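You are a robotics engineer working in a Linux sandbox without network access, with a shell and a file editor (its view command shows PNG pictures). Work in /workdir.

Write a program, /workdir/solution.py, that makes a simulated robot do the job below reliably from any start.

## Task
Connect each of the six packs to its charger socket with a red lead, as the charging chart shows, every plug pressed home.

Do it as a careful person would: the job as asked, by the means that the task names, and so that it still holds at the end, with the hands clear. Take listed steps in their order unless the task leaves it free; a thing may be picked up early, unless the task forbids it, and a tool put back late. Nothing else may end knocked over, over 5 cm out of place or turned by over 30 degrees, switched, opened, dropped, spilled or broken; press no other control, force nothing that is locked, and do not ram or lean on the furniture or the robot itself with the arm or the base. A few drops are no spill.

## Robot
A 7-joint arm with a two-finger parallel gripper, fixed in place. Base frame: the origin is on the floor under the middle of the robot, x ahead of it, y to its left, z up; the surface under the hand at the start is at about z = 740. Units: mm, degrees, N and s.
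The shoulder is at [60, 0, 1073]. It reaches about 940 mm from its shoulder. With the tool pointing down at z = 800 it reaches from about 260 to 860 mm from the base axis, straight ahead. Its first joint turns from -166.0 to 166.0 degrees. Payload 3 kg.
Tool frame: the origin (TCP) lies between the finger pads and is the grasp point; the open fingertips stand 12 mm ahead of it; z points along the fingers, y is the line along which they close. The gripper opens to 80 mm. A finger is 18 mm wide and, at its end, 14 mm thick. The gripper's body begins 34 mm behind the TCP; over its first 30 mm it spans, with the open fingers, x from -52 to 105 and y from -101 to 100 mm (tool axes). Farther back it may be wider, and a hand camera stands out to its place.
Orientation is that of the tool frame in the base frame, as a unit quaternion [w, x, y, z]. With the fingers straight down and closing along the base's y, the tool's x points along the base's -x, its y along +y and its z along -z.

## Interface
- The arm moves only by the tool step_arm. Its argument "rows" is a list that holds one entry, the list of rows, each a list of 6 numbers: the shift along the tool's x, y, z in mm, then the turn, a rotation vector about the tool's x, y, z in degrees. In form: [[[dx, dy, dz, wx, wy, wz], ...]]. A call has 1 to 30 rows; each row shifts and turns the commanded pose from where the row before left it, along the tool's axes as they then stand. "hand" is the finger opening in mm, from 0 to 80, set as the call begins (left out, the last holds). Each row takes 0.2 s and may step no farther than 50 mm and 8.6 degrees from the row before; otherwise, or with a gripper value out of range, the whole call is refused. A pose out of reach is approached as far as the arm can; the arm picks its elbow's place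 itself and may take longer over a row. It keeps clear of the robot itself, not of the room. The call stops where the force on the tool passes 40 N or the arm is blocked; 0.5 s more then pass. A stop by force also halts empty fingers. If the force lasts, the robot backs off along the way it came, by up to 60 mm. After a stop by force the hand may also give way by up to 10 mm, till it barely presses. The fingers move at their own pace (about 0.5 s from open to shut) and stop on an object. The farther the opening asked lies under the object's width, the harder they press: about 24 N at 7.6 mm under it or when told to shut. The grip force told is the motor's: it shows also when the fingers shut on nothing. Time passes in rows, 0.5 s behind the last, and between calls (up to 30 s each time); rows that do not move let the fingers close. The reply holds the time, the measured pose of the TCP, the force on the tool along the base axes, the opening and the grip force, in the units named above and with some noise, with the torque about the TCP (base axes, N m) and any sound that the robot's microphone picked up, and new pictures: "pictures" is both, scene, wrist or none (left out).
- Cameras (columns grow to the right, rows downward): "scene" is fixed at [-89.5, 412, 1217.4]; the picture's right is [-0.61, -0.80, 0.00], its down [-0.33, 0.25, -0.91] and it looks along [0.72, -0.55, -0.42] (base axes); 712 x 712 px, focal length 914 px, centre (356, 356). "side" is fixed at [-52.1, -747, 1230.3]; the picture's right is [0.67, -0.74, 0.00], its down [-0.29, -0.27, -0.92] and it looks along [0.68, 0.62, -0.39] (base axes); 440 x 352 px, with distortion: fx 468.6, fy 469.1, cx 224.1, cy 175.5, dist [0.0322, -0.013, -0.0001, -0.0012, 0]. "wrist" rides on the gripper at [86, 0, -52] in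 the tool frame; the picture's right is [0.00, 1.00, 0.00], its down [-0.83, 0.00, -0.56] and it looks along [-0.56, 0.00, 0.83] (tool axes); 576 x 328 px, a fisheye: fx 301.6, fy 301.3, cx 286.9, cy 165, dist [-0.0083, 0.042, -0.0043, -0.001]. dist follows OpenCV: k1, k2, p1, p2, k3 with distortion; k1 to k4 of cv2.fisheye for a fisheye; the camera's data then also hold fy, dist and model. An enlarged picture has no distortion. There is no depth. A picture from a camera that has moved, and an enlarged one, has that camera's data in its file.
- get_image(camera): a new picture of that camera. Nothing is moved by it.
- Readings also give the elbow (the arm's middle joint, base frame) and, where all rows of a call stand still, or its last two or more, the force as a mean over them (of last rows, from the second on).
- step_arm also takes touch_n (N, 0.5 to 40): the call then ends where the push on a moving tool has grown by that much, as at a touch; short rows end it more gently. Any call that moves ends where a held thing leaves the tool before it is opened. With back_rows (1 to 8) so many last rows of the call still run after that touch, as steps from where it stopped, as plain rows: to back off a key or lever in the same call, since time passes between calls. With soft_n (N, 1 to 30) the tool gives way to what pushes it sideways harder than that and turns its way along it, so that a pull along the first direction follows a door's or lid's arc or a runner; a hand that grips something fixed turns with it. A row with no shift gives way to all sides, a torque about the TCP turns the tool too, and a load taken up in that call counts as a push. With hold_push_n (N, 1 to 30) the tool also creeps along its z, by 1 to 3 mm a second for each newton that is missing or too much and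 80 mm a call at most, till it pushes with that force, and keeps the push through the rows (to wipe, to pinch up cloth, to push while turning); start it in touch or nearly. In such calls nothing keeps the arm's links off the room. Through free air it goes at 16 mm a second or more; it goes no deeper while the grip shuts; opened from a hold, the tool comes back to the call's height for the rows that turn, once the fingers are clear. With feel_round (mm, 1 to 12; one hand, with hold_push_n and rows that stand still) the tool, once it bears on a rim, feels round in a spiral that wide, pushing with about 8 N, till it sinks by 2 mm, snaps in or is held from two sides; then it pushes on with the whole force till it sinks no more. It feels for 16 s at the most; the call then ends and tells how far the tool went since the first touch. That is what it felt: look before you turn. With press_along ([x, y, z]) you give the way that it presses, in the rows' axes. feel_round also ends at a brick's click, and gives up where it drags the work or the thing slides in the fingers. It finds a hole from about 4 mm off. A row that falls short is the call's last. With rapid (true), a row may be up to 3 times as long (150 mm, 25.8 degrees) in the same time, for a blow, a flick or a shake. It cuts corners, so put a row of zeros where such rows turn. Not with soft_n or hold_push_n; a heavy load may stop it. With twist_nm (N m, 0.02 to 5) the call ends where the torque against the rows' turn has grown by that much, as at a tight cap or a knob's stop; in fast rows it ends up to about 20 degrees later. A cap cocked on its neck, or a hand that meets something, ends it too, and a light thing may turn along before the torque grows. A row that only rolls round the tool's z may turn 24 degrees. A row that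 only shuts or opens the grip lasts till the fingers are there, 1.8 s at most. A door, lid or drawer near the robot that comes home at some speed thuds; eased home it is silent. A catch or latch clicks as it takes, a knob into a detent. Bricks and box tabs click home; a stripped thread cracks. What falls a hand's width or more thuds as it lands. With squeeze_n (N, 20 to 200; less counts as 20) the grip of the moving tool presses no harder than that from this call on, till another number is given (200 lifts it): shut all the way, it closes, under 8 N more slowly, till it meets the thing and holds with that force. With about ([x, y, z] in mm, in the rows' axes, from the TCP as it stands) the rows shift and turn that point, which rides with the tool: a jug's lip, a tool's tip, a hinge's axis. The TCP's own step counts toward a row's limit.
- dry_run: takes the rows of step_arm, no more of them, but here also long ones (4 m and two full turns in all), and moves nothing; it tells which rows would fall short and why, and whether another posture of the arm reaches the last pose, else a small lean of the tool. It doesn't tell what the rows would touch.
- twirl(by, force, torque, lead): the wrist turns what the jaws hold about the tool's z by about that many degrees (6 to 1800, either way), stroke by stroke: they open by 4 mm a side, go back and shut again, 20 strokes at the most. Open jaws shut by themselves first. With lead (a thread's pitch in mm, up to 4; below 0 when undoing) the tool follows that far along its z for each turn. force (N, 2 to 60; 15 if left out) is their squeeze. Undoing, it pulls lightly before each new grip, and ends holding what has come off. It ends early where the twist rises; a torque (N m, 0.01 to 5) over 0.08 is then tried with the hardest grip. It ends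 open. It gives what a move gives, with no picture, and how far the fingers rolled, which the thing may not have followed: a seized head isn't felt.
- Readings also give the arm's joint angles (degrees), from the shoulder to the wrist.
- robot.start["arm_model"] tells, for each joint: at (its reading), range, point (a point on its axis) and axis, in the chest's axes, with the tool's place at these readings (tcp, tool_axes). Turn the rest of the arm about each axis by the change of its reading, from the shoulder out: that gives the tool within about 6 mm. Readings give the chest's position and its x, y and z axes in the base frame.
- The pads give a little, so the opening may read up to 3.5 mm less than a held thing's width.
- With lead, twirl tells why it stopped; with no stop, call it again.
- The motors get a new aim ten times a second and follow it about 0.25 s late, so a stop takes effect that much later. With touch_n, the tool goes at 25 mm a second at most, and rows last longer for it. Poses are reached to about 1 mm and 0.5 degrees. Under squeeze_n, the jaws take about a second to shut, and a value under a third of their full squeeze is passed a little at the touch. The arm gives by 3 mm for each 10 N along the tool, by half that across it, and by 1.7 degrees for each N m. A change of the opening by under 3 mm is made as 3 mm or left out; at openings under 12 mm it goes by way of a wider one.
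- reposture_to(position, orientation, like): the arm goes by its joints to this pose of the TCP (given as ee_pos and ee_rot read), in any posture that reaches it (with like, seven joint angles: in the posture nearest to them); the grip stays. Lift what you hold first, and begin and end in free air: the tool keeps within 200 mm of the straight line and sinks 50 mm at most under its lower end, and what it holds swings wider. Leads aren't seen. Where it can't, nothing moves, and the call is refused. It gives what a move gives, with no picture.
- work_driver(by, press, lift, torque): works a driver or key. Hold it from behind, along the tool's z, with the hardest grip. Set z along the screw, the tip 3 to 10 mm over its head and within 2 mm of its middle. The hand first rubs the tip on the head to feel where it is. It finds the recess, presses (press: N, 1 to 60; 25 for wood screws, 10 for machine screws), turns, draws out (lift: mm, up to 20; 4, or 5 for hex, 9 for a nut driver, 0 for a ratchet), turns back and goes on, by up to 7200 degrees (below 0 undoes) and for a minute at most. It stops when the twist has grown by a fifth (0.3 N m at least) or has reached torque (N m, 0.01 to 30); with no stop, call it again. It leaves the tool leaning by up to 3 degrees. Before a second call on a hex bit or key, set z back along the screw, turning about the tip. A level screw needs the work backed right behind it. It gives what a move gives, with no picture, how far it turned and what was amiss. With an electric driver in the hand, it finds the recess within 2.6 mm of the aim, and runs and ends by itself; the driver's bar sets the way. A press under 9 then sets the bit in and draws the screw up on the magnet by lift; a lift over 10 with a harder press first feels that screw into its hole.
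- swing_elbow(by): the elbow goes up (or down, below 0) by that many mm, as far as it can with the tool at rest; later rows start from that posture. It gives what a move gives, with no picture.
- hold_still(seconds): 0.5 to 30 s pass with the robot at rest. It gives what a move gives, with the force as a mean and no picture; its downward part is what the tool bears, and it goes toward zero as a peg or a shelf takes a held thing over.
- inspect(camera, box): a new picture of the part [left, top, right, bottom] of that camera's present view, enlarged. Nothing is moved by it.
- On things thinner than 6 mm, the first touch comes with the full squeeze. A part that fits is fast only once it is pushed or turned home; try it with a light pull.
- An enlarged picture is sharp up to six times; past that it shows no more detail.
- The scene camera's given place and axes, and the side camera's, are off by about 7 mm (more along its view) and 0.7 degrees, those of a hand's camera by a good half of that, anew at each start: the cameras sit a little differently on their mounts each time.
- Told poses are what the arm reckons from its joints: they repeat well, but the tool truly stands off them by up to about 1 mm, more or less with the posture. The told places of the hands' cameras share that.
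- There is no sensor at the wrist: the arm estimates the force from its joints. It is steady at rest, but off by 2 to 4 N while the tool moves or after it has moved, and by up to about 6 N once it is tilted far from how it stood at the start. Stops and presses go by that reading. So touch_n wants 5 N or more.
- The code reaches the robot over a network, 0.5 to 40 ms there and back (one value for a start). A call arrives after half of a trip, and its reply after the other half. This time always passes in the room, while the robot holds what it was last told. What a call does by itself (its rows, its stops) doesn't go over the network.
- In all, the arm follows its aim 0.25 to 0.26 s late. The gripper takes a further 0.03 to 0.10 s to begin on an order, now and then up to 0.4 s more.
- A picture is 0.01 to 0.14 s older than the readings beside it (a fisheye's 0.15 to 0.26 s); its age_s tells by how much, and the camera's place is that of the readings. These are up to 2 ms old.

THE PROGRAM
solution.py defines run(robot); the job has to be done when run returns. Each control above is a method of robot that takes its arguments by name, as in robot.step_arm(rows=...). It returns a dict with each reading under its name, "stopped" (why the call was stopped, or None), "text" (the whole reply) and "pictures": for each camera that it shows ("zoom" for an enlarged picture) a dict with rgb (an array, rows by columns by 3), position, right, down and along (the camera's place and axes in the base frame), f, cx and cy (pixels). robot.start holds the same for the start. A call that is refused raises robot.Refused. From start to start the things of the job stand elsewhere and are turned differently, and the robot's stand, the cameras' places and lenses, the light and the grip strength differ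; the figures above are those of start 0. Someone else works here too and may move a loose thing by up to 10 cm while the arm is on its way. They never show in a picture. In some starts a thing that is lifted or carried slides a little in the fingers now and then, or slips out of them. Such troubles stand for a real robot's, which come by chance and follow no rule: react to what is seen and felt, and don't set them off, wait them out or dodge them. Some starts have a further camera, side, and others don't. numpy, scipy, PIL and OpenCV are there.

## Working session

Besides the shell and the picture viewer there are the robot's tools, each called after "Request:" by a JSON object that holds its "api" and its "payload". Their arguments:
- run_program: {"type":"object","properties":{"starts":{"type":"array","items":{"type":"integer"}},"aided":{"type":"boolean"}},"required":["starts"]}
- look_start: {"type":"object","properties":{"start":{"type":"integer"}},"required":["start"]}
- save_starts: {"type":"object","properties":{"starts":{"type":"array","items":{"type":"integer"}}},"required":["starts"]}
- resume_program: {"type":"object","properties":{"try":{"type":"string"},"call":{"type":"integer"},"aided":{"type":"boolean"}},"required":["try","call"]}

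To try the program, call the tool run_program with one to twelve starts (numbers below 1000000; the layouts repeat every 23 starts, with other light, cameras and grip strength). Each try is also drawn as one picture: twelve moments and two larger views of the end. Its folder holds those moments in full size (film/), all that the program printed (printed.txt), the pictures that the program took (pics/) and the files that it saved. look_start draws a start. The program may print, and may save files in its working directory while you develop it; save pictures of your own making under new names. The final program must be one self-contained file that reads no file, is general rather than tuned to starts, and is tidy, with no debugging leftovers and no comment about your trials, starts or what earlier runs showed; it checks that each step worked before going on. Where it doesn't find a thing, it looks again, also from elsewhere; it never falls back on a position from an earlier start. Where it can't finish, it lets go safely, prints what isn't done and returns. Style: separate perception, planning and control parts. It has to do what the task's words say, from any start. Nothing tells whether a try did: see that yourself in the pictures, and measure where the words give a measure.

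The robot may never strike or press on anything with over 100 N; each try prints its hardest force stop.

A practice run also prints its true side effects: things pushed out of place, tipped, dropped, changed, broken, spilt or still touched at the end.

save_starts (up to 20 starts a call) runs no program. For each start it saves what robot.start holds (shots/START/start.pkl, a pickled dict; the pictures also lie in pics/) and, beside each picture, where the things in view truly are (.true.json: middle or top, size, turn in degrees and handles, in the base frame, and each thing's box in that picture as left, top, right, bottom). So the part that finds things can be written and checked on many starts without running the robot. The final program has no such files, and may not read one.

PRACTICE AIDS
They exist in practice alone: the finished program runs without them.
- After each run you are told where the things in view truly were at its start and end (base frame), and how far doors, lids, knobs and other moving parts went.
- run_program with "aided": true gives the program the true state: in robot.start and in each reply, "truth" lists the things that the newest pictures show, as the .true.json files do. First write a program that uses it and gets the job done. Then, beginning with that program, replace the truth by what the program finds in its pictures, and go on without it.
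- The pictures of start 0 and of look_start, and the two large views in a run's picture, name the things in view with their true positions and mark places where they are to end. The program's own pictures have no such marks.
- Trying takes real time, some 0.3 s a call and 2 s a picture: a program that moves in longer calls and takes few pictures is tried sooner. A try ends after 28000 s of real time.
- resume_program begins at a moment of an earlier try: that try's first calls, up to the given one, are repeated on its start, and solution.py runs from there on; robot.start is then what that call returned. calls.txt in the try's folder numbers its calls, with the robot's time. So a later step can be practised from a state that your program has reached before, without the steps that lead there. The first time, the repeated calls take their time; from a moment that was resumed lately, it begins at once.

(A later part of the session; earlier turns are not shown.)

```bash
cd /workdir; cat src/g_plan.py
```

```text
# ---------------------------------------------------------------------------
# Planning: where the hand can be
# ---------------------------------------------------------------------------

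HAND_BODY = np.concatenate([box_points(low, high, 10) for low, high in (
    ((-22, -102, -44), (22, 102, -34)), ((-32, -102, -100), (32, 102, -50)),
    ((-52, -20, -95), (-28, 20, -45)), ((73, -16, -70), (100, 16, -42)), ((-45, -45, -160), (45, 45, -100)))])
FINGER = np.concatenate([box_points((-9, 0, -6), (9, 14, 12), 4.5), box_points((-10, 6, -34), (10, 26, -16), 6)])
PAD = box_points((-8.5, 0, -8.5), (8.5, 0, 8.5), 1)


def viewpoint(target, distance, heading, tilt):
    """The pose from which the hand camera looks at a point."""
    return pose_at(target - tool_axes(heading, tilt) @ (CAMERA_AT + distance * CAMERA_ALONG), heading, tilt)


class Site:
    """What is known of the station: its frame, its sockets and which of them hold a plug."""

    def __init__(self, frame, sockets):
        self.frame = frame
        self.sockets = sockets
        self.plugged = set()
        self.unseated = {}  # by socket, how far its plug was last seen to stand off its place
        self.trailing = [1] * 6  # by pack, the side to which its lead's free end was let fall
        self.anchor = None  # where the lead in hand is plugged in, if it is
        self.laid = 0  # how often a lead has been laid out since the last plug went in
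        self.tried = []  # the grasps since a lead was last laid out or plugged in
        self.missed = []  # the places at which a closer look has shown no plug that can be gripped

    def start_afresh(self):
        self.tried, self.missed = [], []

    def note_laid(self):
        self.laid += 1
        self.start_afresh()

    def note_plugged(self, socket):
        self.plugged.add(socket)
        self.unseated.pop(socket, None)
        self.laid = 0
        self.start_afresh()

    def plug_in(self, socket):
        """The frame of a plug that is home in a socket."""
        return Frame(self.sockets[socket] - HOME_DEPTH * UP, turn([0, 0, 90]) @ turn([0, 90, 0]))

    def yellow_parts(self):
        """The corners of boxes round the sockets' frames and the plugs in them."""
        frames = [place + box_points((-14, -9, 0), (14, 9, 1), 99) for place in self.sockets]
        return frames + [self.sockets[k] + box_points((-11, -7.5, 0), (11, 7.5, 26), 99) for k in self.plugged]

    def doubt(self, pose):
        """How often a pose like this one has been tried lately."""
        return sum(np.exp(-np.sum(((pose - tried) / [20, 20, 20, 25, 40, 25]) ** 2)) for tried in self.tried)

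    def tries(self, plug):
        """How often the fingers have lately gone for a plug where this one is."""
        return sum(np.linalg.norm(pose[:3] - middle_of(plug)) < 40 for pose in self.tried)

    def misled(self, plug):
        """How often a closer look has been in vain where this plug seems to be."""
        return sum(np.linalg.norm(place - middle_of(plug)) < 20 for place in self.missed)

    def facing(self, place):
        """The heading at which the hand, at a place, faces the robot."""
        return 180 + heading_of(self.frame.outward(place)) - heading_of(self.frame.axes[:, 0])

    def headings(self, place):
        """The least and the greatest heading that the wrist allows at a place."""
        return self.facing(place) - 110, self.facing(place) + 200

    def reaches(self, pose):
        tool = self.frame.carry(tool_frame(pose))
        wrist = tool.outward([0, 0, -207]) - 88 * towards(heading_of(tool.origin))
        least, greatest = self.headings(pose[:3])
        return (225 < np.linalg.norm(wrist - SHOULDER) < 695 and np.hypot(*tool.origin[:2]) > 285
                and least <= pose[3] <= greatest)

    def room(self, pose, opening):
        """How far the hand keeps off the station and the plugs in it, and its body off the table."""
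        fingers = [(FINGER + [0, opening / 2, 0]) * [1, side, 1] for side in (-1, 1)]
        points = tool_frame(pose).outward(np.concatenate([HAND_BODY] + fingers))
        plugs = [(self.sockets[k] - [13, 10, 0], self.sockets[k] + [13, 10, 33]) for k in self.plugged]
        return min(box_distance(points, STATION_BOXES + plugs).min(), points[:len(HAND_BODY), 2].min() - 3)


def side_of(socket):
    """1 for the sockets in the left half of a row, -1 for the others."""
    return 1 if socket % 6 < 3 else -1


def heading_for(site, bend):
    """The heading at which a lead with this first bend is to be plugged into a pack.

    Its free end has to fall outwards from a free pack, and had better fall to the front, which the bend decides."""
    side = 1 if bend > 0 else -1
    has_pack = any(side_of(pack) == side for pack in range(6) if pack not in site.plugged)
    return 180 + 90 * (side if has_pack else -side)


def next_pack(chart, packs, side=0):
    """Which of these packs to begin with, given the side to which the lead's free end will fall.

    That end should fall outwards, clear of the other plugs.  A lead with a short way to go bulges
    over the sockets next to it, so such leads come last; the others are done from the middle outwards."""
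    return min(packs, key=lambda pack: (side_of(pack) == -side, abs(chart[pack] - 6 - pack) < 2, abs(pack - 2.4)))


def trailing_side(heading):
    """The side to which a lead's free end falls when the lead is plugged in at this heading."""
    return 1 if heading > 180 else -1


def lies_ready(site, plug, heading):
    """Whether a plug points the way that the hand will face.  The oftener it was laid out, the less is asked."""
    in_line = plug.axes[:, 0] @ towards(heading) > 0.75 - 0.45 * max(site.laid - 1, 0)
    return in_line and site.tries(plug) + site.misled(plug) < 2


def in_front(place):
    """Whether a place lies in the free part of the table, between the robot and the packs."""
    return -225 < place[0] < PACK_FRONT - 10 and abs(place[1]) < 215


# ---------------------------------------------------------------------------
# Planning: grasps
# ---------------------------------------------------------------------------

@dataclass
class Grasp:
    pose: np.ndarray
    opening: float
    width: float
    cost: float = 0.0
    plug: Frame = None
    lead: Frame = None

    def swept(self):
        """Points just over the table that the fingers stand on or sweep as they shut."""
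        strip = box_points((-10, max(self.width / 2 + 3, self.opening / 2 - 3), 0), (10, self.opening / 2 + 15, 0), 2)
        place = tool_frame(self.pose).outward([0, 0, 10])
        return level_frame(*place[:2], 3, self.pose[3]).outward(np.concatenate([strip, strip * [1, -1, 1]]))

    def taken(self):
        """Points of the space that the fingers pass as they come down, or sweep as they shut."""
        block = box_points((-9, self.width / 2, -48), (9, self.opening / 2 + 14, 12), 4)
        return tool_frame(self.pose).outward(np.concatenate([block, block * [1, -1, 1]]))


def fingertip_drop(axes, opening):
    """How far the lowest corner of the fingers lies under the TCP."""
    return abs(axes[2]) @ [9, opening / 2 + 14, 12]


def plug_grasps(plug, least_dip, gap=6.3, behind_tip=27.0, outward=None):
    """Ways to grip a plug with its nose dipping by at least so much in the hand.

    The hand faces outward, by default the way the nose points, so that the cable leaves it at the back."""
    nose, spot = plug.axes[:, 0], along_plug(plug, behind_tip)
    outward = heading_of(nose) if outward is None else outward
    grasps = []
    for swerve, lean in itertools.product(range(-48, 49, 6), (0, -12, 12, -22, 22)):
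        heading = nearest_turn(outward + swerve, 225)
        pitch = np.degrees(np.arctan2(-nose[2], nose @ towards(heading)))
        tilt = np.clip(np.clip(pitch, least_dip, 65) - pitch, -25, STEEPEST_TILT)
        axes = tool_axes(heading, tilt, lean)
        for face, width, most_askew in ((1, PLUG_WIDTH, 18), (2, PLUG_THICKNESS, 30)):
            askew = np.degrees(np.arccos(min(1, abs(axes[:, 1] @ plug.axes[:, face]))))
            if askew > most_askew or pitch + tilt < least_dip - 8:
                continue
            opening = np.ptp(plug.outward(PLUG_CORNERS[1:]) @ axes[:, 1]) + 2 * (gap + PLUG_PARTS[2][5])
            place = spot - axes @ ([-5, 0, 7.5] if least_dip > 30 else [1, 0, 4])
            lift = max(0, fingertip_drop(axes, opening) + 0.4 - place[2])
            place = place + lift * (UP + 0.25 * towards(heading) - axes[2, 1] * axes[:, 1] * [1, 1, 0])
            if (spot - place) @ axes[:, 2] < 11 + abs(lean) / 8:
                cost = askew / most_askew + abs(swerve) / 60 + (lean / 24) ** 2 + lift / 20 + 0.3 * (face - 1)
                grasps.append(Grasp(pose_at(place, heading, tilt, lean), opening, width, cost, plug))
    return grasps


def cable_grasps(place, heading, lead):
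    """Ways to pinch a loose lead's cable where it runs through a point along a heading.

    A lead that hangs by its middle gets a kink, so the nearer to an end, the better."""
    grasps = []
    for swerve, back, tilt in itertools.product((0, -15, 15, -30, 30), (0, 180), (0, 20)):
        way = nearest_turn(heading + swerve + back, 225)
        pose = pose_at([*place[:2], fingertip_drop(tool_axes(way, tilt), 0) + 0.4], way, tilt)
        cost = (abs(swerve) + tilt) / 30 + max(60 - np.linalg.norm(place - lead.origin), 0) / 10
        grasps.append(Grasp(pose, 17 + 0.28 * abs(swerve), 2 * CABLE_RADIUS, cost, lead=lead))
    return grasps


def laying(grasp, heading):
    """The hand's heading and its y as it lays a lead along the packs; a plug is to point along the given heading."""
    if grasp.lead is None:
        return heading, 110 * towards(heading)[1]
    turns = (90 - heading_of(grasp.lead.axes[:, 0])) % 180 + np.arange(-360, 181, 180)
    swing = min(turns, key=lambda swing: (not 95 <= grasp.pose[3] + swing <= 345, abs(swing)))
    return grasp.pose[3] + swing, np.clip((turn([0, 0, swing]) @ (grasp.pose[:3] - grasp.lead.origin))[1], -110, 110)


def pinch_grasps(path):
    """Ways to pinch a traced cable; the nearer to its far end, the better."""
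    grasps = []
    for back, swerve, tilt in itertools.product(range(2, 19), (0, -20, 20, -40, 40), (0, 20, -15)):
        along = unit(path[-back] - path[-back - 2])
        heading = nearest_turn(heading_of(along + 0.4 * unit(path[-back] - path[0])) + swerve, 225)
        axes = tool_axes(heading, tilt)
        place = path[-back - 1] - axes @ [0, 0, 2]
        place[2] = max(place[2], fingertip_drop(axes, 0) + 0.4)
        cost = back / 4 + (abs(swerve) + abs(tilt)) / 30 + abs(along[2]) ** 3
        grasps.append(Grasp(pose_at(place, heading, tilt), 22, 2 * CABLE_RADIUS, cost))
    return grasps


def dearer(grasps, by):
    return [replace(grasp, cost=grasp.cost + by) for grasp in grasps]


def among(cables, path, grasps, most=1.0):
    """The grasps at the lead along a path, each the dearer the more of other leads is in the fingers' way.

    Those with more than the given share of that way taken up are left out."""
    shares = [cables.crowding(grasp.taken(), path) for grasp in grasps]
    return [replace(grasp, cost=grasp.cost + 100 * share) for grasp, share in zip(grasps, shares) if share <= most]


def steep_grasps(plug, outward=None):
    """Ways to grip a plug after which it can be stood upright in the fingers."""
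    ways = [(0.6, 48, 6.3), (1.6, 48, 2.5)] + ([(0.0, 56, 6.3)] if pitch_of(plug) > 18 else [])
    return [grasp for cost, *way in ways for grasp in dearer(plug_grasps(plug, *way, outward=outward), cost)]


def carrying_grasps(plug):
    """Ways to grip a plug just to carry its lead."""
    ways = ((0.0, 12, 6.3, 27), (0.5, 0, 1.7, 27), (0.8, 0, 1.7, 17), (0.8, 0, 1.7, 34))
    return [grasp for cost, *way in ways for grasp in dearer(plug_grasps(plug, *way), cost)]


def best_grasp(site, grasps, view=None):
    """The best of these grasps that the arm reaches, with room for the hand and, in a view, for the fingers."""
    tight = None
    for grasp in sorted(grasps, key=lambda grasp: grasp.cost + 2.5 * site.doubt(grasp.pose)):
        if (site.reaches(grasp.pose) and site.reaches(at_level(grasp.pose, TRAVEL_HEIGHT))
                and site.doubt(grasp.pose) < 2.2 and (view is None or clutter(view, grasp.swept()) < 0.025)):
            room = site.room(grasp.pose, grasp.opening)
            if room > 1.5:
                return grasp
            if room > 0.3 and tight is None and site.doubt(grasp.pose) < 1:
                tight = grasp
    return tight


def seated_grasps(site, socket, seat):
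    """The ways to grip a plug whose back stands so far off its place in a socket: across its width or its thickness.

    The fingers shut on the socket's middle, which rights the plug one way; the other way they follow its slant.
    A slant that brings the camera down on the row of plugs is dear."""
    tip = site.plug_in(socket).origin + (seat[2] + PLUG_LENGTH - np.sqrt(PLUG_LENGTH ** 2 - seat[:2] @ seat[:2])) * UP
    inward = 90 * side_of(socket)
    grasps = []
    for heading, width in ((180 + inward, PLUG_WIDTH), (180 - inward, PLUG_WIDTH), (180, PLUG_THICKNESS)):
        ahead, aside, _ = seat @ turn([0, 0, heading])
        tilt = -np.degrees(np.arcsin(ahead / PLUG_LENGTH))
        pose = pose_at(tip - tool_axes(heading, tilt) @ [0, 0, SEATED_GRIP], heading, tilt)
        cost = max(-tilt - 3, 0) / 3 if width == PLUG_WIDTH else 0
        grasps.append(Grasp(pose, width + 13 + 2 * abs(aside), width, cost))
    return grasps


def pressing_grasp(site, cables, socket, seat):
    """The best way to grip a plug that is to be pressed home again, with the fingers clear of the cables."""
    return min(seated_grasps(site, socket, seat), key=lambda grasp: (
        not site.reaches(grasp.pose), grasp.cost + 100 * cables.filling(grasp.taken()) + 2.5 * site.doubt(grasp.pose)))


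def grasp_like(site, grasp, plug):
    """The way to grip a plug that has moved which differs least from a grasp; None if the hand has no room."""
    grasps = sorted(steep_grasps(plug, grasp.pose[3]), key=lambda new: new.cost + abs(new.pose[5] - grasp.pose[5]) / 40)
    return next((new for new in grasps if site.reaches(new.pose) and site.room(new.pose, new.opening) > 1), None)


def best_hold(site, view, plugs, stretches):
    """The best way to take a loose lead by one of these plugs or stretches of cable; the inner leads come first."""
    choices = [dearer(carrying_grasps(plug), 8 * site.misled(plug)) for plug in plugs if site.misled(plug) < 2]
    choices += [dearer(cable_grasps(*stretch), 4.0) for stretch in stretches]
    return best_grasp(site, [replace(grasp, cost=grasp.cost + max(abs(grasp.pose[1]), 170) / 20 + grasp.pose[0] / 100)
                             for grasps in choices for grasp in grasps], view)


def laid_ends(site, view, plugs, side):
    """The plugs of laid-out leads, each with the heading for plugging it in; the best to begin with comes first.

    An end that lets the other one fall to the front and to the given side is preferred."""
    def worth(plug, bend):
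        heading = heading_for(site, bend)
        forward = min(abs(bend), 22 + abs(bend) / 20) * (1 if bend * trailing_side(heading) > 0 else 0.5)
        ready = abs(bend) > 10 and lies_ready(site, plug, heading)
        off_line = np.hypot(plug.origin[0] - LAY_OUT_X, max(abs(plug.origin[1]) - 130, 0))
        return forward + 14 * ready + 8 * side * trailing_side(heading) - off_line / 6 - 15 * site.misled(plug)

    ends = [(plug, bend_of(view, plug)) for plug in plugs if in_front(plug.origin) and plug.origin[0] < -70]
    return [(plug, heading_for(site, bend)) for plug, bend in sorted(ends, key=lambda end: -worth(*end))]


def first_grasp(site, plug):
    """The best way to grip a lead's first plug: across its width, unless it will not lie flat."""
    grasps = steep_grasps(plug)
    flat = best_grasp(site, [grasp for grasp in grasps if grasp.width == PLUG_WIDTH])
    return best_grasp(site, grasps) if flat is None and site.laid > 2 else flat


def second_grasp(site, cables, path, plug):
    """The best way to grip the free plug of a lead that is plugged in; None if there is none, or none has worked."""
    if plug is None or site.tries(plug) > 1:
        return None
    outward = heading_of(plug.axes[:, 0] + 0.5 * unit(plug.origin - site.anchor))
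    return best_grasp(site, among(cables, path, steep_grasps(plug, outward), 0.022))


def best_rake(site, plugs, stretches):
    """Poses between which the shut fingers sweep a plug or a cable away from an end of the station, or None."""
    things = [(place, along, CABLE_RADIUS, 0.6) for place, along, _ in stretches]
    things += [(along_plug(plug, behind_tip), heading_of(plug.axes[:, 0]), PLUG_WIDTH / 2, level)
               for plug in plugs for behind_tip in (24, 16, 8) for level in (2.5, 5.7)]
    best, most = None, -np.inf
    for place, along, radius, level in things:
        side, across = np.sign(place[1]), towards(along + 90)
        if abs(across[1]) < 0.6 or abs(place[1]) < 150 or box_distance(place, STATION_BOXES[:5]) > 70:
            continue
        inward = -side * np.sign(across[1]) * across
        for swerve, tilt in itertools.product((0, -15, 15, -30, 30), (32, 16, 44)):
            heading = 180 + 90 * side + swerve
            edge = place * [1, 1, 0] + inward * (radius + 3 + 14 * abs(towards(heading) @ towards(along))) + level * UP
            start = pose_at(edge - tool_axes(heading, tilt) @ [-9, 0, 12], heading, tilt)
            end = start + vec(-25, 75 * side, 0.3, 0, 0, 0)
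            if all(site.reaches(pose) for pose in (start, end, at_level(end, 130))):
                room = site.room(start, 0)
                worth = min(room, 5) - abs(swerve) / 20 - abs(tilt - 28) / 20 + 4 * abs(across[1]) + radius - level
                if room > 1.5 and worth - 3 * site.doubt(start) > most:
                    best, most = (start, end), worth - 3 * site.doubt(start)
    return best


# ---------------------------------------------------------------------------
# Planning: paths with a plug in the hand
# ---------------------------------------------------------------------------

def swivel_path(held, spot, heading, load):
    """Poses that stand a held plug's tip on a spot of the table and turn the hand upright over it."""
    missing = (93 if dip_of(held) < 93 else 88) - dip_of(held)
    count = int(abs(missing) / 4) + 2
    step = turn([0, -missing / count, 0])
    path = []
    for _ in range(count + 1):
        tilt = max(-30, dip_of(held) - 90)
        axes = tool_axes(heading, tilt)
        under = -(held.outward(PLUG_CORNERS[0]) @ axes[2]).min() + 1
        path.append(pose_at([*(spot[:2] - (axes @ held.origin)[:2]), under - load * GIVE], heading, tilt))
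        pad = held.inward(PAD)
        touching = (abs(pad + [GRIP_BEHIND_TIP, 0, 0]) < [8, 8.9, 5.3]).all(1)
        pivot = PAD[touching].mean(0) if touching.any() else vec(-5, 0, 5)
        held = Frame(pivot + step @ (held.origin - pivot), step @ held.axes)
    return path


def free_spot(site, place, heading):
    """A spot of the table in front of the packs, near a place, that the lead reaches and where the hand has room."""
    x, y = np.clip(place[0], -160, -110), np.clip(place[1], -150, 150)
    if any(site.room(pose_at((x, y, 40), heading, tilt), PLUG_WIDTH) < 12 for tilt in (-30, 0)):
        x = min(x, LAY_OUT_X)
    if site.anchor is not None:
        x = max(x, -145)
        aside = np.sqrt((SPAN * CABLE_LENGTH) ** 2 - x ** 2)
        y = np.clip(y, site.anchor[1] - aside, site.anchor[1] + aside)
    return vec(x, y, 0)


def turned_along(anchor, pose, spot):
    """The upright pose at a spot, turned from a pose by as much as the lead swings round its anchor on the way."""
    swing = nearest_turn(heading_of(spot - anchor) - heading_of(pose[:3] - anchor), 0)
    return pose_at(spot, pose[3] + swing)


def front_place(anchor, azimuth, length):
    """The pose in front of the packs, about this way from the anchor, for a hand that holds so much of its cable."""
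    aside = np.clip(anchor[1] + SPAN * length * towards(azimuth)[1], -180, 180) - anchor[1]
    away = vec(-np.sqrt((SPAN * length) ** 2 - aside ** 2), aside, -anchor[2])
    return pose_at(anchor + away, heading_of(away) % 360)


def draw_azimuth(anchor, end, heading, attempt):
    """Which way from its anchor a lead's free end is put down by a hand that has taken it at this heading.

    An end that is in front of the packs already is swung round so that it points away from them."""
    if not in_front(middle_of(end)):
        return 180 + 45 * np.sign(heading - 180)
    askew = nearest_turn(heading_of(end.axes[:, 0]) - heading_of(end.origin - anchor), 0)
    return 180 - np.clip(askew + (0, 20, -20)[attempt % 3], -45, 45)


def swivel_poses(site, place):
    """Where on the table, and at which heading, a plug that is held near a pose may be swivelled; the best first.

    The hand should not face the robot, as its wrist would then have to flip over when it tilts."""
    facing = site.facing(free_spot(site, place, 180))
    ways = sorted(place[3] + np.arange(-90, 91, 10),
                  key=lambda way: abs(way - place[3]) + 3 * max(55 - abs(way - facing), 0))
    return (pose_at(free_spot(site, near, way), way) for way in ways for near in (place, vec(-110, place[1])))


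def stands_upright(held):
    return 79 < dip_of(held) < 108 and held.origin[2] > 22


def over_socket(held, socket, heading):
    """The pose that stands a held plug upright with its tip in the mouth of a socket."""
    tilt = dip_of(held) - 90
    return pose_at(socket - tool_axes(heading, tilt) @ held.origin, heading, tilt)


def stirring(mouth, wiggle):
    """Poses that stir a plug in a socket's mouth under a growing load, so that it finds the hole."""
    rounds = [pose_at((-0.7 - 2.6 * np.sin(a), 1.6 * np.cos(a), -3.5 - a / 4.2), wiggle * np.sin(a / 1.5))
              for a in np.linspace(0, 6 * np.pi, 25)]
    return [mouth + offset for offset in rounds + [pose_at((-1, 0, -8), 0)]]


def tether_height(anchor, place, length=CABLE_LENGTH):
    """How high the TCP may carry a lead that is plugged in at the anchor, with so much cable between them."""
    apart = np.linalg.norm(place[:2] - anchor[:2])
    return min(anchor[2] + 20 + np.sqrt(max((0.633 * length) ** 2 - max(apart - 15, 0) ** 2, 40 ** 2)), 170)


def orbit(anchor, start, goal, length=CABLE_LENGTH):
    """Poses that take a lead's free end round the plugged one, the hand turning along with the lead."""
    ends = [pose[:3] - anchor for pose in (start, goal)]
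    first, last = (nearest_turn(heading_of(end), pose[3]) for end, pose in zip(ends, (start, goal)))
    radii = [np.linalg.norm(end[:2]) for end in ends]
    path = []
    for part in np.linspace(0, 1, 13)[1:]:
        azimuth = first + (last - first) * np.interp(part, [0, 0.2, 0.8, 1], [0, 0.08, 0.95, 1])
        place = anchor + towards(azimuth) * np.interp(part, [0, 0.25, 0.7, 1], [radii[0], 55, 55, radii[1]])
        angles = start[3:] + (goal[3:] - start[3:]) * min(1, part / 0.75)
        path.append(vec(*place[:2], tether_height(anchor, place, length), *angles))
    return path
```

```bash
cd /workdir; cat dev/hook.py dev/none.py dev/show2.py dev/e.py; sed -n 600,604p runs/062_start250/calls.txt; cat runs/062_start250/pics/$(ls runs/062_start250/pics | sort -n | grep json | sed -n 100p); ls runs/062_start250/pics | grep -c png; grep -c inspect runs/062_start250/calls.txt
```

```text
# ---- dev hooks
import pickle, time, sys, traceback
LOG=[];G={};JOINTS=[]
import builtins
DBG=open('dbg.txt','w',buffering=1)
def show(*a): builtins.print(*a);builtins.print(*a,file=DBG)
def print(*a):
    builtins.print(*a,file=DBG)
    if str(a[0]).startswith(('ENDED','Not ','No pack')) or 'NOT' in str(a[0]) or G.get('loud'): builtins.print(f"{G['arm'].reply['time_s']:.0f}s",*a)
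SCENES=True
np.set_printoptions(precision=1,suppress=True,linewidth=200)
_look=Arm.look
def look(self,size,at=(288,164)):
    v=_look(self,size,at)
    f=sys._getframe(1);tag=f.f_code.co_name
    k=1
    while tag in('look_at','view_of','<listcomp>'): k+=1;tag=sys._getframe(k).f_code.co_name
    LOG.append(dict(tag=tag,t=self.reply['time_s'],jpg=cv2.imencode('.png',np.clip(v.rgb,0,255).astype(np.uint8))[1],tool=(v.tool.origin,v.tool.axes),told=(v.told.origin,v.told.axes),f=v.focal,c=v.centre,mount=v.mount.copy(),frame=(self.frame.origin,self.frame.axes),gains=self.gains,opening=self.opening,plugged=sorted(G['site'].plugged) if 'site' in G else []))
    G['arm']=self
    return v
Arm.look=look
def save(**extra):
    if 'site' in G: extra.update(sockets=G['site'].sockets)
    pickle.dump(dict(log=LOG,joints=JOINTS,**extra),open('log.pkl','wb'))
def descr(p): 
    a=p.axes; return f"{along_plug(p,19)} h{heading_of(a[:,0]):.0f} p{np.degrees(np.arcsin(-a[2,0])):.0f} r{np.degrees(np.arctan2(a[2,1],a[2,2])):.0f}"
def say(*a): print(f"{G['arm'].reply['time_s']:.0f}s",*a)
def aided(arm): return arm.robot.start.get('truth') is not None
def truths(arm):
    if not aided(arm): return []
    return [(arm.frame.inward(t['centre']),t.get('yaw'),t.get('tilt')) for t in arm.robot.get_image(camera='scene').get('truth') or [] if 'plug' in t['name']]
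def near(arm,c):
    return ' '.join(f"err{c-p} tilt{t}" for p,y,t in truths(arm) if np.linalg.norm(p-c)<20)
def seats(arm):
    T=truths(arm);out=''
    for k in sorted(G['site'].plugged):
        c=along_plug(G['site'].plug_in(k),19)
        for p,y,t in T:
            if np.linalg.norm(p-c)<20: out+=f" {'pc'[k//6]}{k%6+1}:{(p-c)[2]:.1f}/{t}"
    return out
def scene(arm,tag='scene'):
    if not SCENES: return
    if 'cam' not in G: G['cam']=arm.robot.get_image(camera='scene')['pictures']['scene']
    c=G['cam']
    P=arm.frame.outward(vec(0,np.clip(arm.tool.origin[1],-150,150)*0.5,60))-c['position']
    u=np.array([P@c['right'],P@c['down']])/(P@c['along'])*c['f']+[c['cx'],c['cy']]
    u=np.clip(u,200,510).astype(int).tolist()
    pic=arm.robot.inspect(camera='scene',box=[u[0]-200,u[1]-200,u[0]+200,u[1]+200])['pictures']['zoom']
    LOG.append(dict(tag=tag,t=arm.reply['time_s'],jpg=cv2.imencode('.png',pic['rgb'])[1]))
def wrap(name,after=None,before=None):
    f=globals()[name]
    def g(*a,**k):
        if before: before(*a,**k)
        try: r=f(*a,**k)
        except Trouble as t:
            if not getattr(t,'seen',0): t.seen=1;say('TROUBLE in',name,t,G['arm'].pose,G['arm'].opening,G['arm'].reply['joint angles'] if 'short' in str(t) else '');scene(G['arm'],'trouble')
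            raise
        if after: after(r,*a,**k)
        return r
    globals()[name]=g
def _site(r,arm):
    G['site']=r;print('CAL=',(arm.mount.round(3).tolist(),arm.frame.origin.round(2).tolist(),round(heading_of(arm.frame.axes[:,0]),3),arm.gains.astype(float).round(4).tolist()),r.sockets[6:].mean(0))
wrap('measure_site',_site)
wrap('measure_plug',lambda r,arm,*a:say('plug',descr(r),near(arm,along_plug(r,19))))
def _held(r,arm,reach):
    tr=''
    if not across_width(r) or G.get('tr'): tr=' '.join(f"TRUE{arm.tool.inward(p)-along_plug(r,19)}t{t}" for p,y,t in truths(arm) if np.linalg.norm(p-arm.tool.origin)<30)
    say(' held',r.origin,tr,f"felt{reach-reach_of(r):.1f}",f"{dip_of(r):.0f}",'W' if across_width(r) else 'T')
wrap('see_held',lambda r,arm,reach:say(' held UNCLEAR -1 ?') if r is None else _held(r,arm,reach))
wrap('pick',lambda g,arm,s,g0:say('pick',g.pose,'w',arm.opening,f"dz{arm.tool.origin[2]-g.pose[2]:.1f}",arm.reply['gripper_force']))
_pd=push_down
def push_down(arm,force,unl):
    z=_pd(arm,force,unl)
    if 'aim' in G: G['pk'].append(f"{force}:{z-G['aim'][2]:.1f}")
    if force==17 and z>G['aim'][2]-3: G['pk'].append(f"tool{arm.tool.origin-G['aim'][:3]} F{arm.force} M{vec(*arm.reply['moment'])@arm.frame.axes} "+' '.join(f"TRUE{p-G['sock']}t{t}" for p,y,t in truths(arm) if np.linalg.norm(p-arm.tool.origin)<30));scene(arm,'stuck')
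    return z
def _pre(arm,aim,w): G['aim']=aim;G['pk']=[]
wrap('press_in',lambda r,arm,aim,w:print('   peck',r,*G['pk']),_pre)
wrap('press_home',None,lambda arm,held,s,h:G.update(sock=s))
wrap('check_plugs',lambda r,arm,site:say('CHECK',site.unseated,len(site.plugged),seats(arm)))
wrap('reseat',lambda r,arm,site,c,k,s:(say('RESEAT',k,s,arm.sounds,seats(arm)),scene(arm,'reseat')))
wrap('swivel_pose',lambda r,arm,site,p:abs(r-next(swivel_poses(site,p))).sum()>1 and say('SWIVEL moved',r,p))
_send=Arm._send
def send(self,rows,end,**o):
    n=len(self.sounds);r=_send(self,rows,end,**o);G['arm']=self;JOINTS.append((self.reply['time_s'],sys._getframe(3).f_code.co_name,self.pose,self.reply['joint angles'],self.force,self.opening))
    if r and not ('touch_n' in o and 'force on the tool c' in str(r)): say('STOP',sys._getframe(2).f_code.co_name,sys._getframe(3).f_code.co_name,str(r)[:70],self.pose,self.force,self.opening)
    if set(self.sounds[n:])-{'snap'}: say('HEARD',self.sounds[n:],sys._getframe(2).f_code.co_name,sys._getframe(3).f_code.co_name,self.pose)
    return r
Arm._send=send
wrap('plug_into_pack',lambda r,arm,site,h,k,hd:(say(f'PACK {k+1}',seats(arm)),scene(arm,'pack')))
wrap('plug_into_charger',lambda r,arm,site,h,pl,c:(say(f'CHARGER {c-5}',seats(arm)),scene(arm,'charger')))
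wrap('unplug',lambda r,arm,*a:(say('UNPLUGGED',arm.sounds,seats(arm)),scene(arm,'unplug')))
for n in ('lay_out','stand_up','take_loose_lead','fetch_lead','measure_held','finish_lead','begin_lead'): wrap(n)
wrap('rake',lambda r,arm,site,p,e:(say('RAKED',p),scene(arm,'rake')))
def _traced(r,arm,site,pack):
    c,p=r;e=plug_at_end(p);G['path']=p;LOG[-1]['path']=p
    say('trace',len(c.views),len(p),descr(e),near(arm,along_plug(e,19)))
wrap('trace_lead',_traced)
wrap('measure_end',lambda r,arm,s,p:say('END none') if r is None else print('   end off',f"{cdist(along_plug(r,np.arange(BOOT_END-12,BOOT_END+12)),p[-1:]).min():.1f} {r.axes[:,0]@plug_at_end(p).axes[:,0]:.2f}"))
wrap('second_grasp',lambda r,site,c,p,plug:r is not None and c.crowding(r.taken(),p)>0 and print('   crowded',c.crowding(r.taken(),p)))
wrap('draw_forward',lambda r,arm,*a:(say('DRAWN',arm.pose),scene(arm,'drawn')))
_unwind=Arm.unwind
def unwind(self):
    j=self.reply['joint angles'];_unwind(self)
    if abs(self.reply['joint angles'][2])>35: say('UNWIND failed',j,self.reply['joint angles'],self.pose)
Arm.unwind=unwind
wrap('plug_near',lambda r,v,p:say('near none') if r is None else say('near',f"off{np.linalg.norm(along_plug(r,27)-along_plug(p,27)):.1f}",descr(r),near(G['arm'],along_plug(r,19))))
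MOST_STEPS=26
_run=run
def run(robot):
    try:
        _run(robot)
    except Trouble as t: print('ENDED',t)
    finally:
        G['loud']=0
        if 'site' in G: show('END',len(G['site'].plugged),G['site'].unseated,seats(G['arm']));G['truth']=truths(G['arm'])
        save(truth=G.get('truth'))
def resume(robot,cal,plugged=()):
    mount,origin,heading,gains=cal
    arm=Arm(robot);arm.mount=vec(*mount);arm.work_in(level_frame(*origin,heading));arm.gains=np.array(gains,np.float32)
    site=Site(arm.frame,nominal_sockets());site.plugged=set(plugged);G['resumed']=1;G.update(arm=arm,site=site);return arm,site

"""show2.py cols W run:tags:idx,idx ... : montage over several runs"""
exec(open('/workdir/dev/lib.py').read())
import os
if os.path.exists('/workdir/v/a.png'): os.remove('/workdir/v/a.png')
ims=[]
for spec in sys.argv[3:]:
    run,tags,*idx=spec.split(':')
    L=[l for l in load(run)['log'] if l['tag'] in tags.split(',') or tags=='all']
    if idx and idx[0].startswith('t'): L=[min(L,key=lambda l:abs(l['t']-float(t))) for t in idx[0][1:].split(',')]
    elif idx: L=[L[int(k)] for k in idx[0].split(',')]
    for l in L:
        im=bgr(l['rgb']);cv2.putText(im,f"{run.split('start')[-1]} {l['tag']} {l['t']:.0f}",(3,28),0,1,(255,0,0),2);ims.append(im)
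mont(ims,'/workdir/v/a.png',int(sys.argv[1]),int(sys.argv[2]))
import re
def sub(f,a,b):
    s=open(f).read(); assert s.count(a)==1,(f,a,s.count(a)); open(f,'w').write(s.replace(a,b))
def cut(f,name):
    s=open(f).read(); m=re.search(r'^def '+name+r'\(.*?(?=^def |^class |^@|^# ---|\Z)',s,re.S|re.M); assert m,name
    open(f,'w').write(s[:m.start()]+s[m.end():])
def put(f,name,text):
    s=open(f).read(); m=re.search(r'^def '+name+r'\(.*?(?=^def |^class |^@|^# ---|\Z)',s,re.S|re.M); assert m,name
    open(f,'w').write(s[:m.start()]+text.strip('\n')+('\n\n\n' if m.end()<len(s) else '\n')+s[m.end():])
600 868.6 s step_arm
601 868.6 s inspect
602 871.7 s step_arm
603 873.0 s step_arm
604 874.3 s step_arm
{"position": [387.9, -169.4, 873.6], "right": [-1.0, -0.0066, 0.0026], "down": [-0.0054, 0.9444, 0.3288], "along": [-0.0047, 0.3288, -0.9444], "f": 1089.8, "cx": 287.3, "cy": -90.7, "age_s": 0.176}384
381
```

```bash
cd /workdir; cat src/f_cables.py; grep -n "^def \|^class " src/b_view.py src/d_plugs.py
```

```text
# ---------------------------------------------------------------------------
# Perception: the leads
# ---------------------------------------------------------------------------

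def behind_station(view, points):
    """Whether the lines of sight to these points meet the station."""
    pixels = view.project(points)
    return np.any([box_distance(view.at_height(pixels, z), STATION_BOXES) < 2 for z in (4, 12, 20, 33, 51)], axis=0)


def resting_place(view, pixel):
    """Where a plug that shows at a pixel is, if it rests on the table or on the station."""
    points = view.at_height(pixel, np.arange(71.0, 4.0, -2.0)[:, None])
    on_station = box_distance(points, STATION_BOXES[:5]) < PLUG_THICKNESS / 2
    return points[np.argmax(on_station) if on_station.any() else -1]


def loose_plugs(view):
    """The plugs that are in no socket, as well as one view tells."""
    plugs = []
    for outline in yellow_outlines(view, view.camera().origin[2]):
        place = resting_place(view, outline.patch.mean(0))
        if place[0] > WORK_REACH[0] or abs(place[1]) > WORK_REACH[1]:
            continue
        if place[2] > PLUG_THICKNESS:
            plug, miss = fit_anyhow([outline], place)
        else:
            plug, miss = fit_lying(outline)
            if miss > 0.45 or outline.boot_seen(plug) < 0.65:
                standing, its_miss = fit_anyhow([outline])
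                if standing.axes[2, 0] < -0.25 and its_miss < 0.7 * miss:
                    plug, miss = standing, its_miss
        if miss < 0.9 and outline.boot_seen(plug) > 0.5 + miss / 9:
            plugs.append(plug)
    return plugs


def cable_stretches(view):
    """Nearly straight stretches of the cables that lie on the table.

    Each is its middle, its heading, and a level frame for how its lead lies as a whole."""
    xs, ys = np.arange(-WORK_REACH[0], WORK_REACH[0]), np.arange(-WORK_REACH[1], WORK_REACH[1])
    grid = np.stack(np.broadcast_arrays(xs[:, None], ys, CABLE_RADIUS), -1)
    red = redness(view.colours(grid)) > 0.5
    depth = ndimage.distance_transform_edt(red)
    ridge = (depth >= 1.9) & (depth > ndimage.maximum_filter(depth, 3) - 0.5)
    ridge &= ndimage.maximum_filter(depth, 13) < 4.2
    stretches = []
    for patch in blobs(red, 1):
        cells = tuple(patch.astype(int).T[::-1])
        points = grid[cells][ridge[cells]]
        if np.hypot(*np.ptp(patch, axis=0)) < 60 or len(points) < 15:
            continue
        lead = level_frame(*points.mean(0), heading_of(np.linalg.eigh(np.cov(points.T))[1][:, -1]))
        points = points[~behind_station(view, points)]
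        for point in points:
            near = points[np.linalg.norm(points - point, axis=1) < 13]
            if len(near) < 15 or any(np.linalg.norm(point - taken) < 10 for taken, *_ in stretches[-40:]):
                continue
            spread, axes = np.linalg.eigh(np.cov(near[:, :2].T))
            if spread[1] > 40 and spread[0] < 2.5:
                stretches.append((near.mean(0), heading_of(axes[:, 1]), lead))
    return stretches


def clutter(view, points):
    """The share of these points of the table on which something lies."""
    colours = view.colours(points)
    dark = colours.max(-1) < 0.4 * np.median(view.rgb[::8, ::8, 1])
    hue, saturation = hue_saturation(colours)
    coloured = saturation > np.where(abs(hue - 210) < 25, 0.55, 0.3)
    return float(np.mean((dark | coloured) & ~behind_station(view, points)))


def bend_of(view, plug):
    """How far the first bend of a lying plug's cable goes to the plug's left."""
    place, heading = along_plug(plug, BOOT_END), heading_of(-plug.axes[:, 0])
    place[2] = CABLE_RADIUS + 1
    for _ in range(9):
        swerves = np.arange(-40, 41, 5)
        ways = np.array([towards(heading + swerve) for swerve in swerves])
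        red = redness(view.colours(place + np.arange(3, 14)[:, None, None] * ways)).sum(0)
        heading += swerves[np.argmax(ndimage.uniform_filter1d(red, 3) - abs(swerves) / 100)]
        place = place + 6 * towards(heading)
    return np.cross(plug.axes[:, 0], place - plug.origin)[2]


def hidden_by_station(view, points):
    """Whether the packs or the charger stand between the camera and each of the points."""
    low, high = np.moveaxis(np.array(SOLID_BOXES, float), 1, 0)
    starts = points[..., None, :]
    rays = view.camera().origin - starts + 1e-9
    first, second = (low - starts) / rays, (high - starts) / rays
    return (np.maximum(np.minimum(first, second).max(-1), 0) < np.maximum(first, second).min(-1)).any(-1)


def colour_votes(view):
    """Three layers: red, yellow, and what tells anything, being neither the fingers nor a broad red thing."""
    per_mm = view.focal / view.camera().origin[2]
    rgb = cv2.GaussianBlur(view.rgb, (0, 0), 0.7)
    red = redness(rgb)
    covered = cv2.morphologyEx((red > 0.5).astype(np.uint8), cv2.MORPH_OPEN, np.ones((int(16 * per_mm),) * 2))
    for side in (-1, 1):
        finger = view.project(view.tool.outward(box_points((-11, 38 * side, -34), (11, 58 * side, 13), 99)))
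        cv2.fillConvexPoly(covered, cv2.convexHull(finger.round().astype(np.int32)), 1)
    layers = np.dstack([red, yellowness(rgb), np.ones_like(red)]) * (1 - covered[..., None])
    return cv2.GaussianBlur(layers, (0, 0), 0.9 * per_mm)


class Cables:
    """Where in space the cables run, by what several views agree on."""

    def __init__(self, views):
        self.views = views
        self.layers = [colour_votes(view) for view in views]

    def shares(self, points):
        """For each point the shares of the views that show it red, and yellow."""
        votes = sum(sample(layers, view.project(points)) * ~hidden_by_station(view, points)[..., None]
                    for view, layers in zip(self.views, self.layers))
        doubt = np.maximum(2.5 - votes[..., 2], 0)
        return ((votes[..., k] + doubt / 2) / (votes[..., 2] + doubt) for k in (0, 1))

    def follow(self, plug):
        """Points, a stride apart, along the cable from a plug's boot, and whether they clearly lead to another plug."""
        bends = [(0, 0)] + [(bend, about) for bend in (10, 21, 34) for about in range(0, 360, 45)]
        turns = np.array([turn([about, 0, 0]) @ turn([0, 0, bend]) @ turn([-about, 0, 0]) for bend, about in bends])
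        stiffness = np.array([(bend / 60) ** 2 for bend, _ in bends])
        paths, axes, scores = along_plug(plug, BOOT_END)[None, None], plug.axes[None], np.zeros(1)
        endings = []
        for length in np.arange(STRIDE, CABLE_LENGTH + 10, STRIDE):
            bent = axes[:, None] @ turns
            ends = paths[:, None, -1] - STRIDE * bent[..., 0]
            buried = (ends[..., 2] < 0) | (box_distance(ends, SOLID_BOXES) < 0)
            red, _ = self.shares(ends)
            worth = (scores[:, None] + 2 * (red - 1) - stiffness - 3 * buried).ravel()
            ends, bent = ends.reshape(-1, 3), bent.reshape(-1, 3, 3)
            kept = best_of_each(np.c_[ends / 2.5, bent[..., 0] * 2], np.argsort(-worth), 1)
            kept = best_of_each(ends / 12, kept, 25)[:300]
            paths = np.concatenate([paths[kept // len(bends)], ends[kept, None]], 1)
            axes, scores = bent[kept], worth[kept]
            if length > CABLE_LENGTH - 10:
                _, yellow = self.shares(paths[:, None, -1] - np.arange(10, 30, 4)[:, None] * axes[:, None, :, 0])
                final = scores + 12 * yellow.mean(1)
                endings.append((final.max(), yellow.mean(1)[np.argmax(final)], paths[np.argmax(final)]))
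        score, yellow, path = max(endings, key=lambda ending: ending[0])
        return path, score > 0 and yellow > 0.55

    def filling(self, points):
        """The share of these points that cables take up."""
        red, _ = self.shares(points)
        return float(np.mean(ramp(red, 0.65, 0.85)))

    def crowding(self, points, path):
        """The share of these points that a cable other than the one along this path, or its plug, takes up."""
        plug = along_plug(plug_at_end(path), np.arange(0, BOOT_END, STRIDE))
        apart = (cdist(points, path).min(1) > 8) & (cdist(points, plug).min(1) > 14)
        return float(np.mean(apart & (np.maximum(*self.shares(points)) > 0.8)))


def plug_at_end(path):
    """Roughly the plug at the end of a cable."""
    way = unit(path[-1] - path[-3])
    return plug_frame(path[-1] + (BOOT_END - PLUG_LENGTH / 2) * way, heading_of(way), np.degrees(np.arcsin(-way[2])))


def best_of_each(cells, order, most):
    """Of indices in order of merit, those that are among the first few in their cell."""
    keys = np.round(cells[order]) @ 512.0 ** np.arange(cells.shape[1])
    grouped = np.argsort(keys, kind="stable")
    ranks = np.arange(len(keys)) - np.searchsorted(keys[grouped], keys[grouped])
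    return order[np.sort(grouped[ranks < most])]
src/b_view.py:7:class View:
src/b_view.py:41:def sample(image, pixels):
src/b_view.py:51:def ramp(values, low, high):
src/b_view.py:55:def white_balance(rgb):
src/b_view.py:65:def hue_saturation(rgb):
src/b_view.py:71:def yellowness(rgb):
src/b_view.py:76:def redness(rgb):
src/b_view.py:81:def black_out(view, shapes):
src/b_view.py:89:def blobs(mask, least):
src/d_plugs.py:7:def part_corners(back, front, width, thickness, chamfer, radius):
src/d_plugs.py:18:def plug_frame(middle, heading, pitch=0.0, roll=0.0):
src/d_plugs.py:24:def along_plug(plug, behind_tip):
src/d_plugs.py:28:def middle_of(plug):
src/d_plugs.py:33:class Outline:
src/d_plugs.py:69:def yellow_outlines(view, depth, on_table=True):
src/d_plugs.py:113:def fit_plug(outlines, guess, free, extra=None):
src/d_plugs.py:144:def fit_lying(outline):
src/d_plugs.py:152:def pitch_of(plug):
src/d_plugs.py:156:def lowest_point(plug):
src/d_plugs.py:160:def fit_anyhow(outlines, middle=None):
src/d_plugs.py:186:def meeting_point(outlines):
src/d_plugs.py:193:def outline_at(view, place, within, on_table=True):
src/d_plugs.py:203:def plug_near(view, plug):
src/d_plugs.py:212:def held_frame(grip, dip, roll):
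src/d_plugs.py:218:def dip_of(held):
src/d_plugs.py:222:def sharpened(view, pixels, plug):
src/d_plugs.py:236:def reach_of(held):
src/d_plugs.py:241:def across_width(held):
src/d_plugs.py:245:def fit_roughly(outline, plug, free, extra):
src/d_plugs.py:255:def fit_upright(outline, plug, extra):
src/d_plugs.py:275:def fit_held(view, reach=None):
src/d_plugs.py:310:def seat_of(views, home):
src/d_plugs.py:326:def is_home(seat):
```

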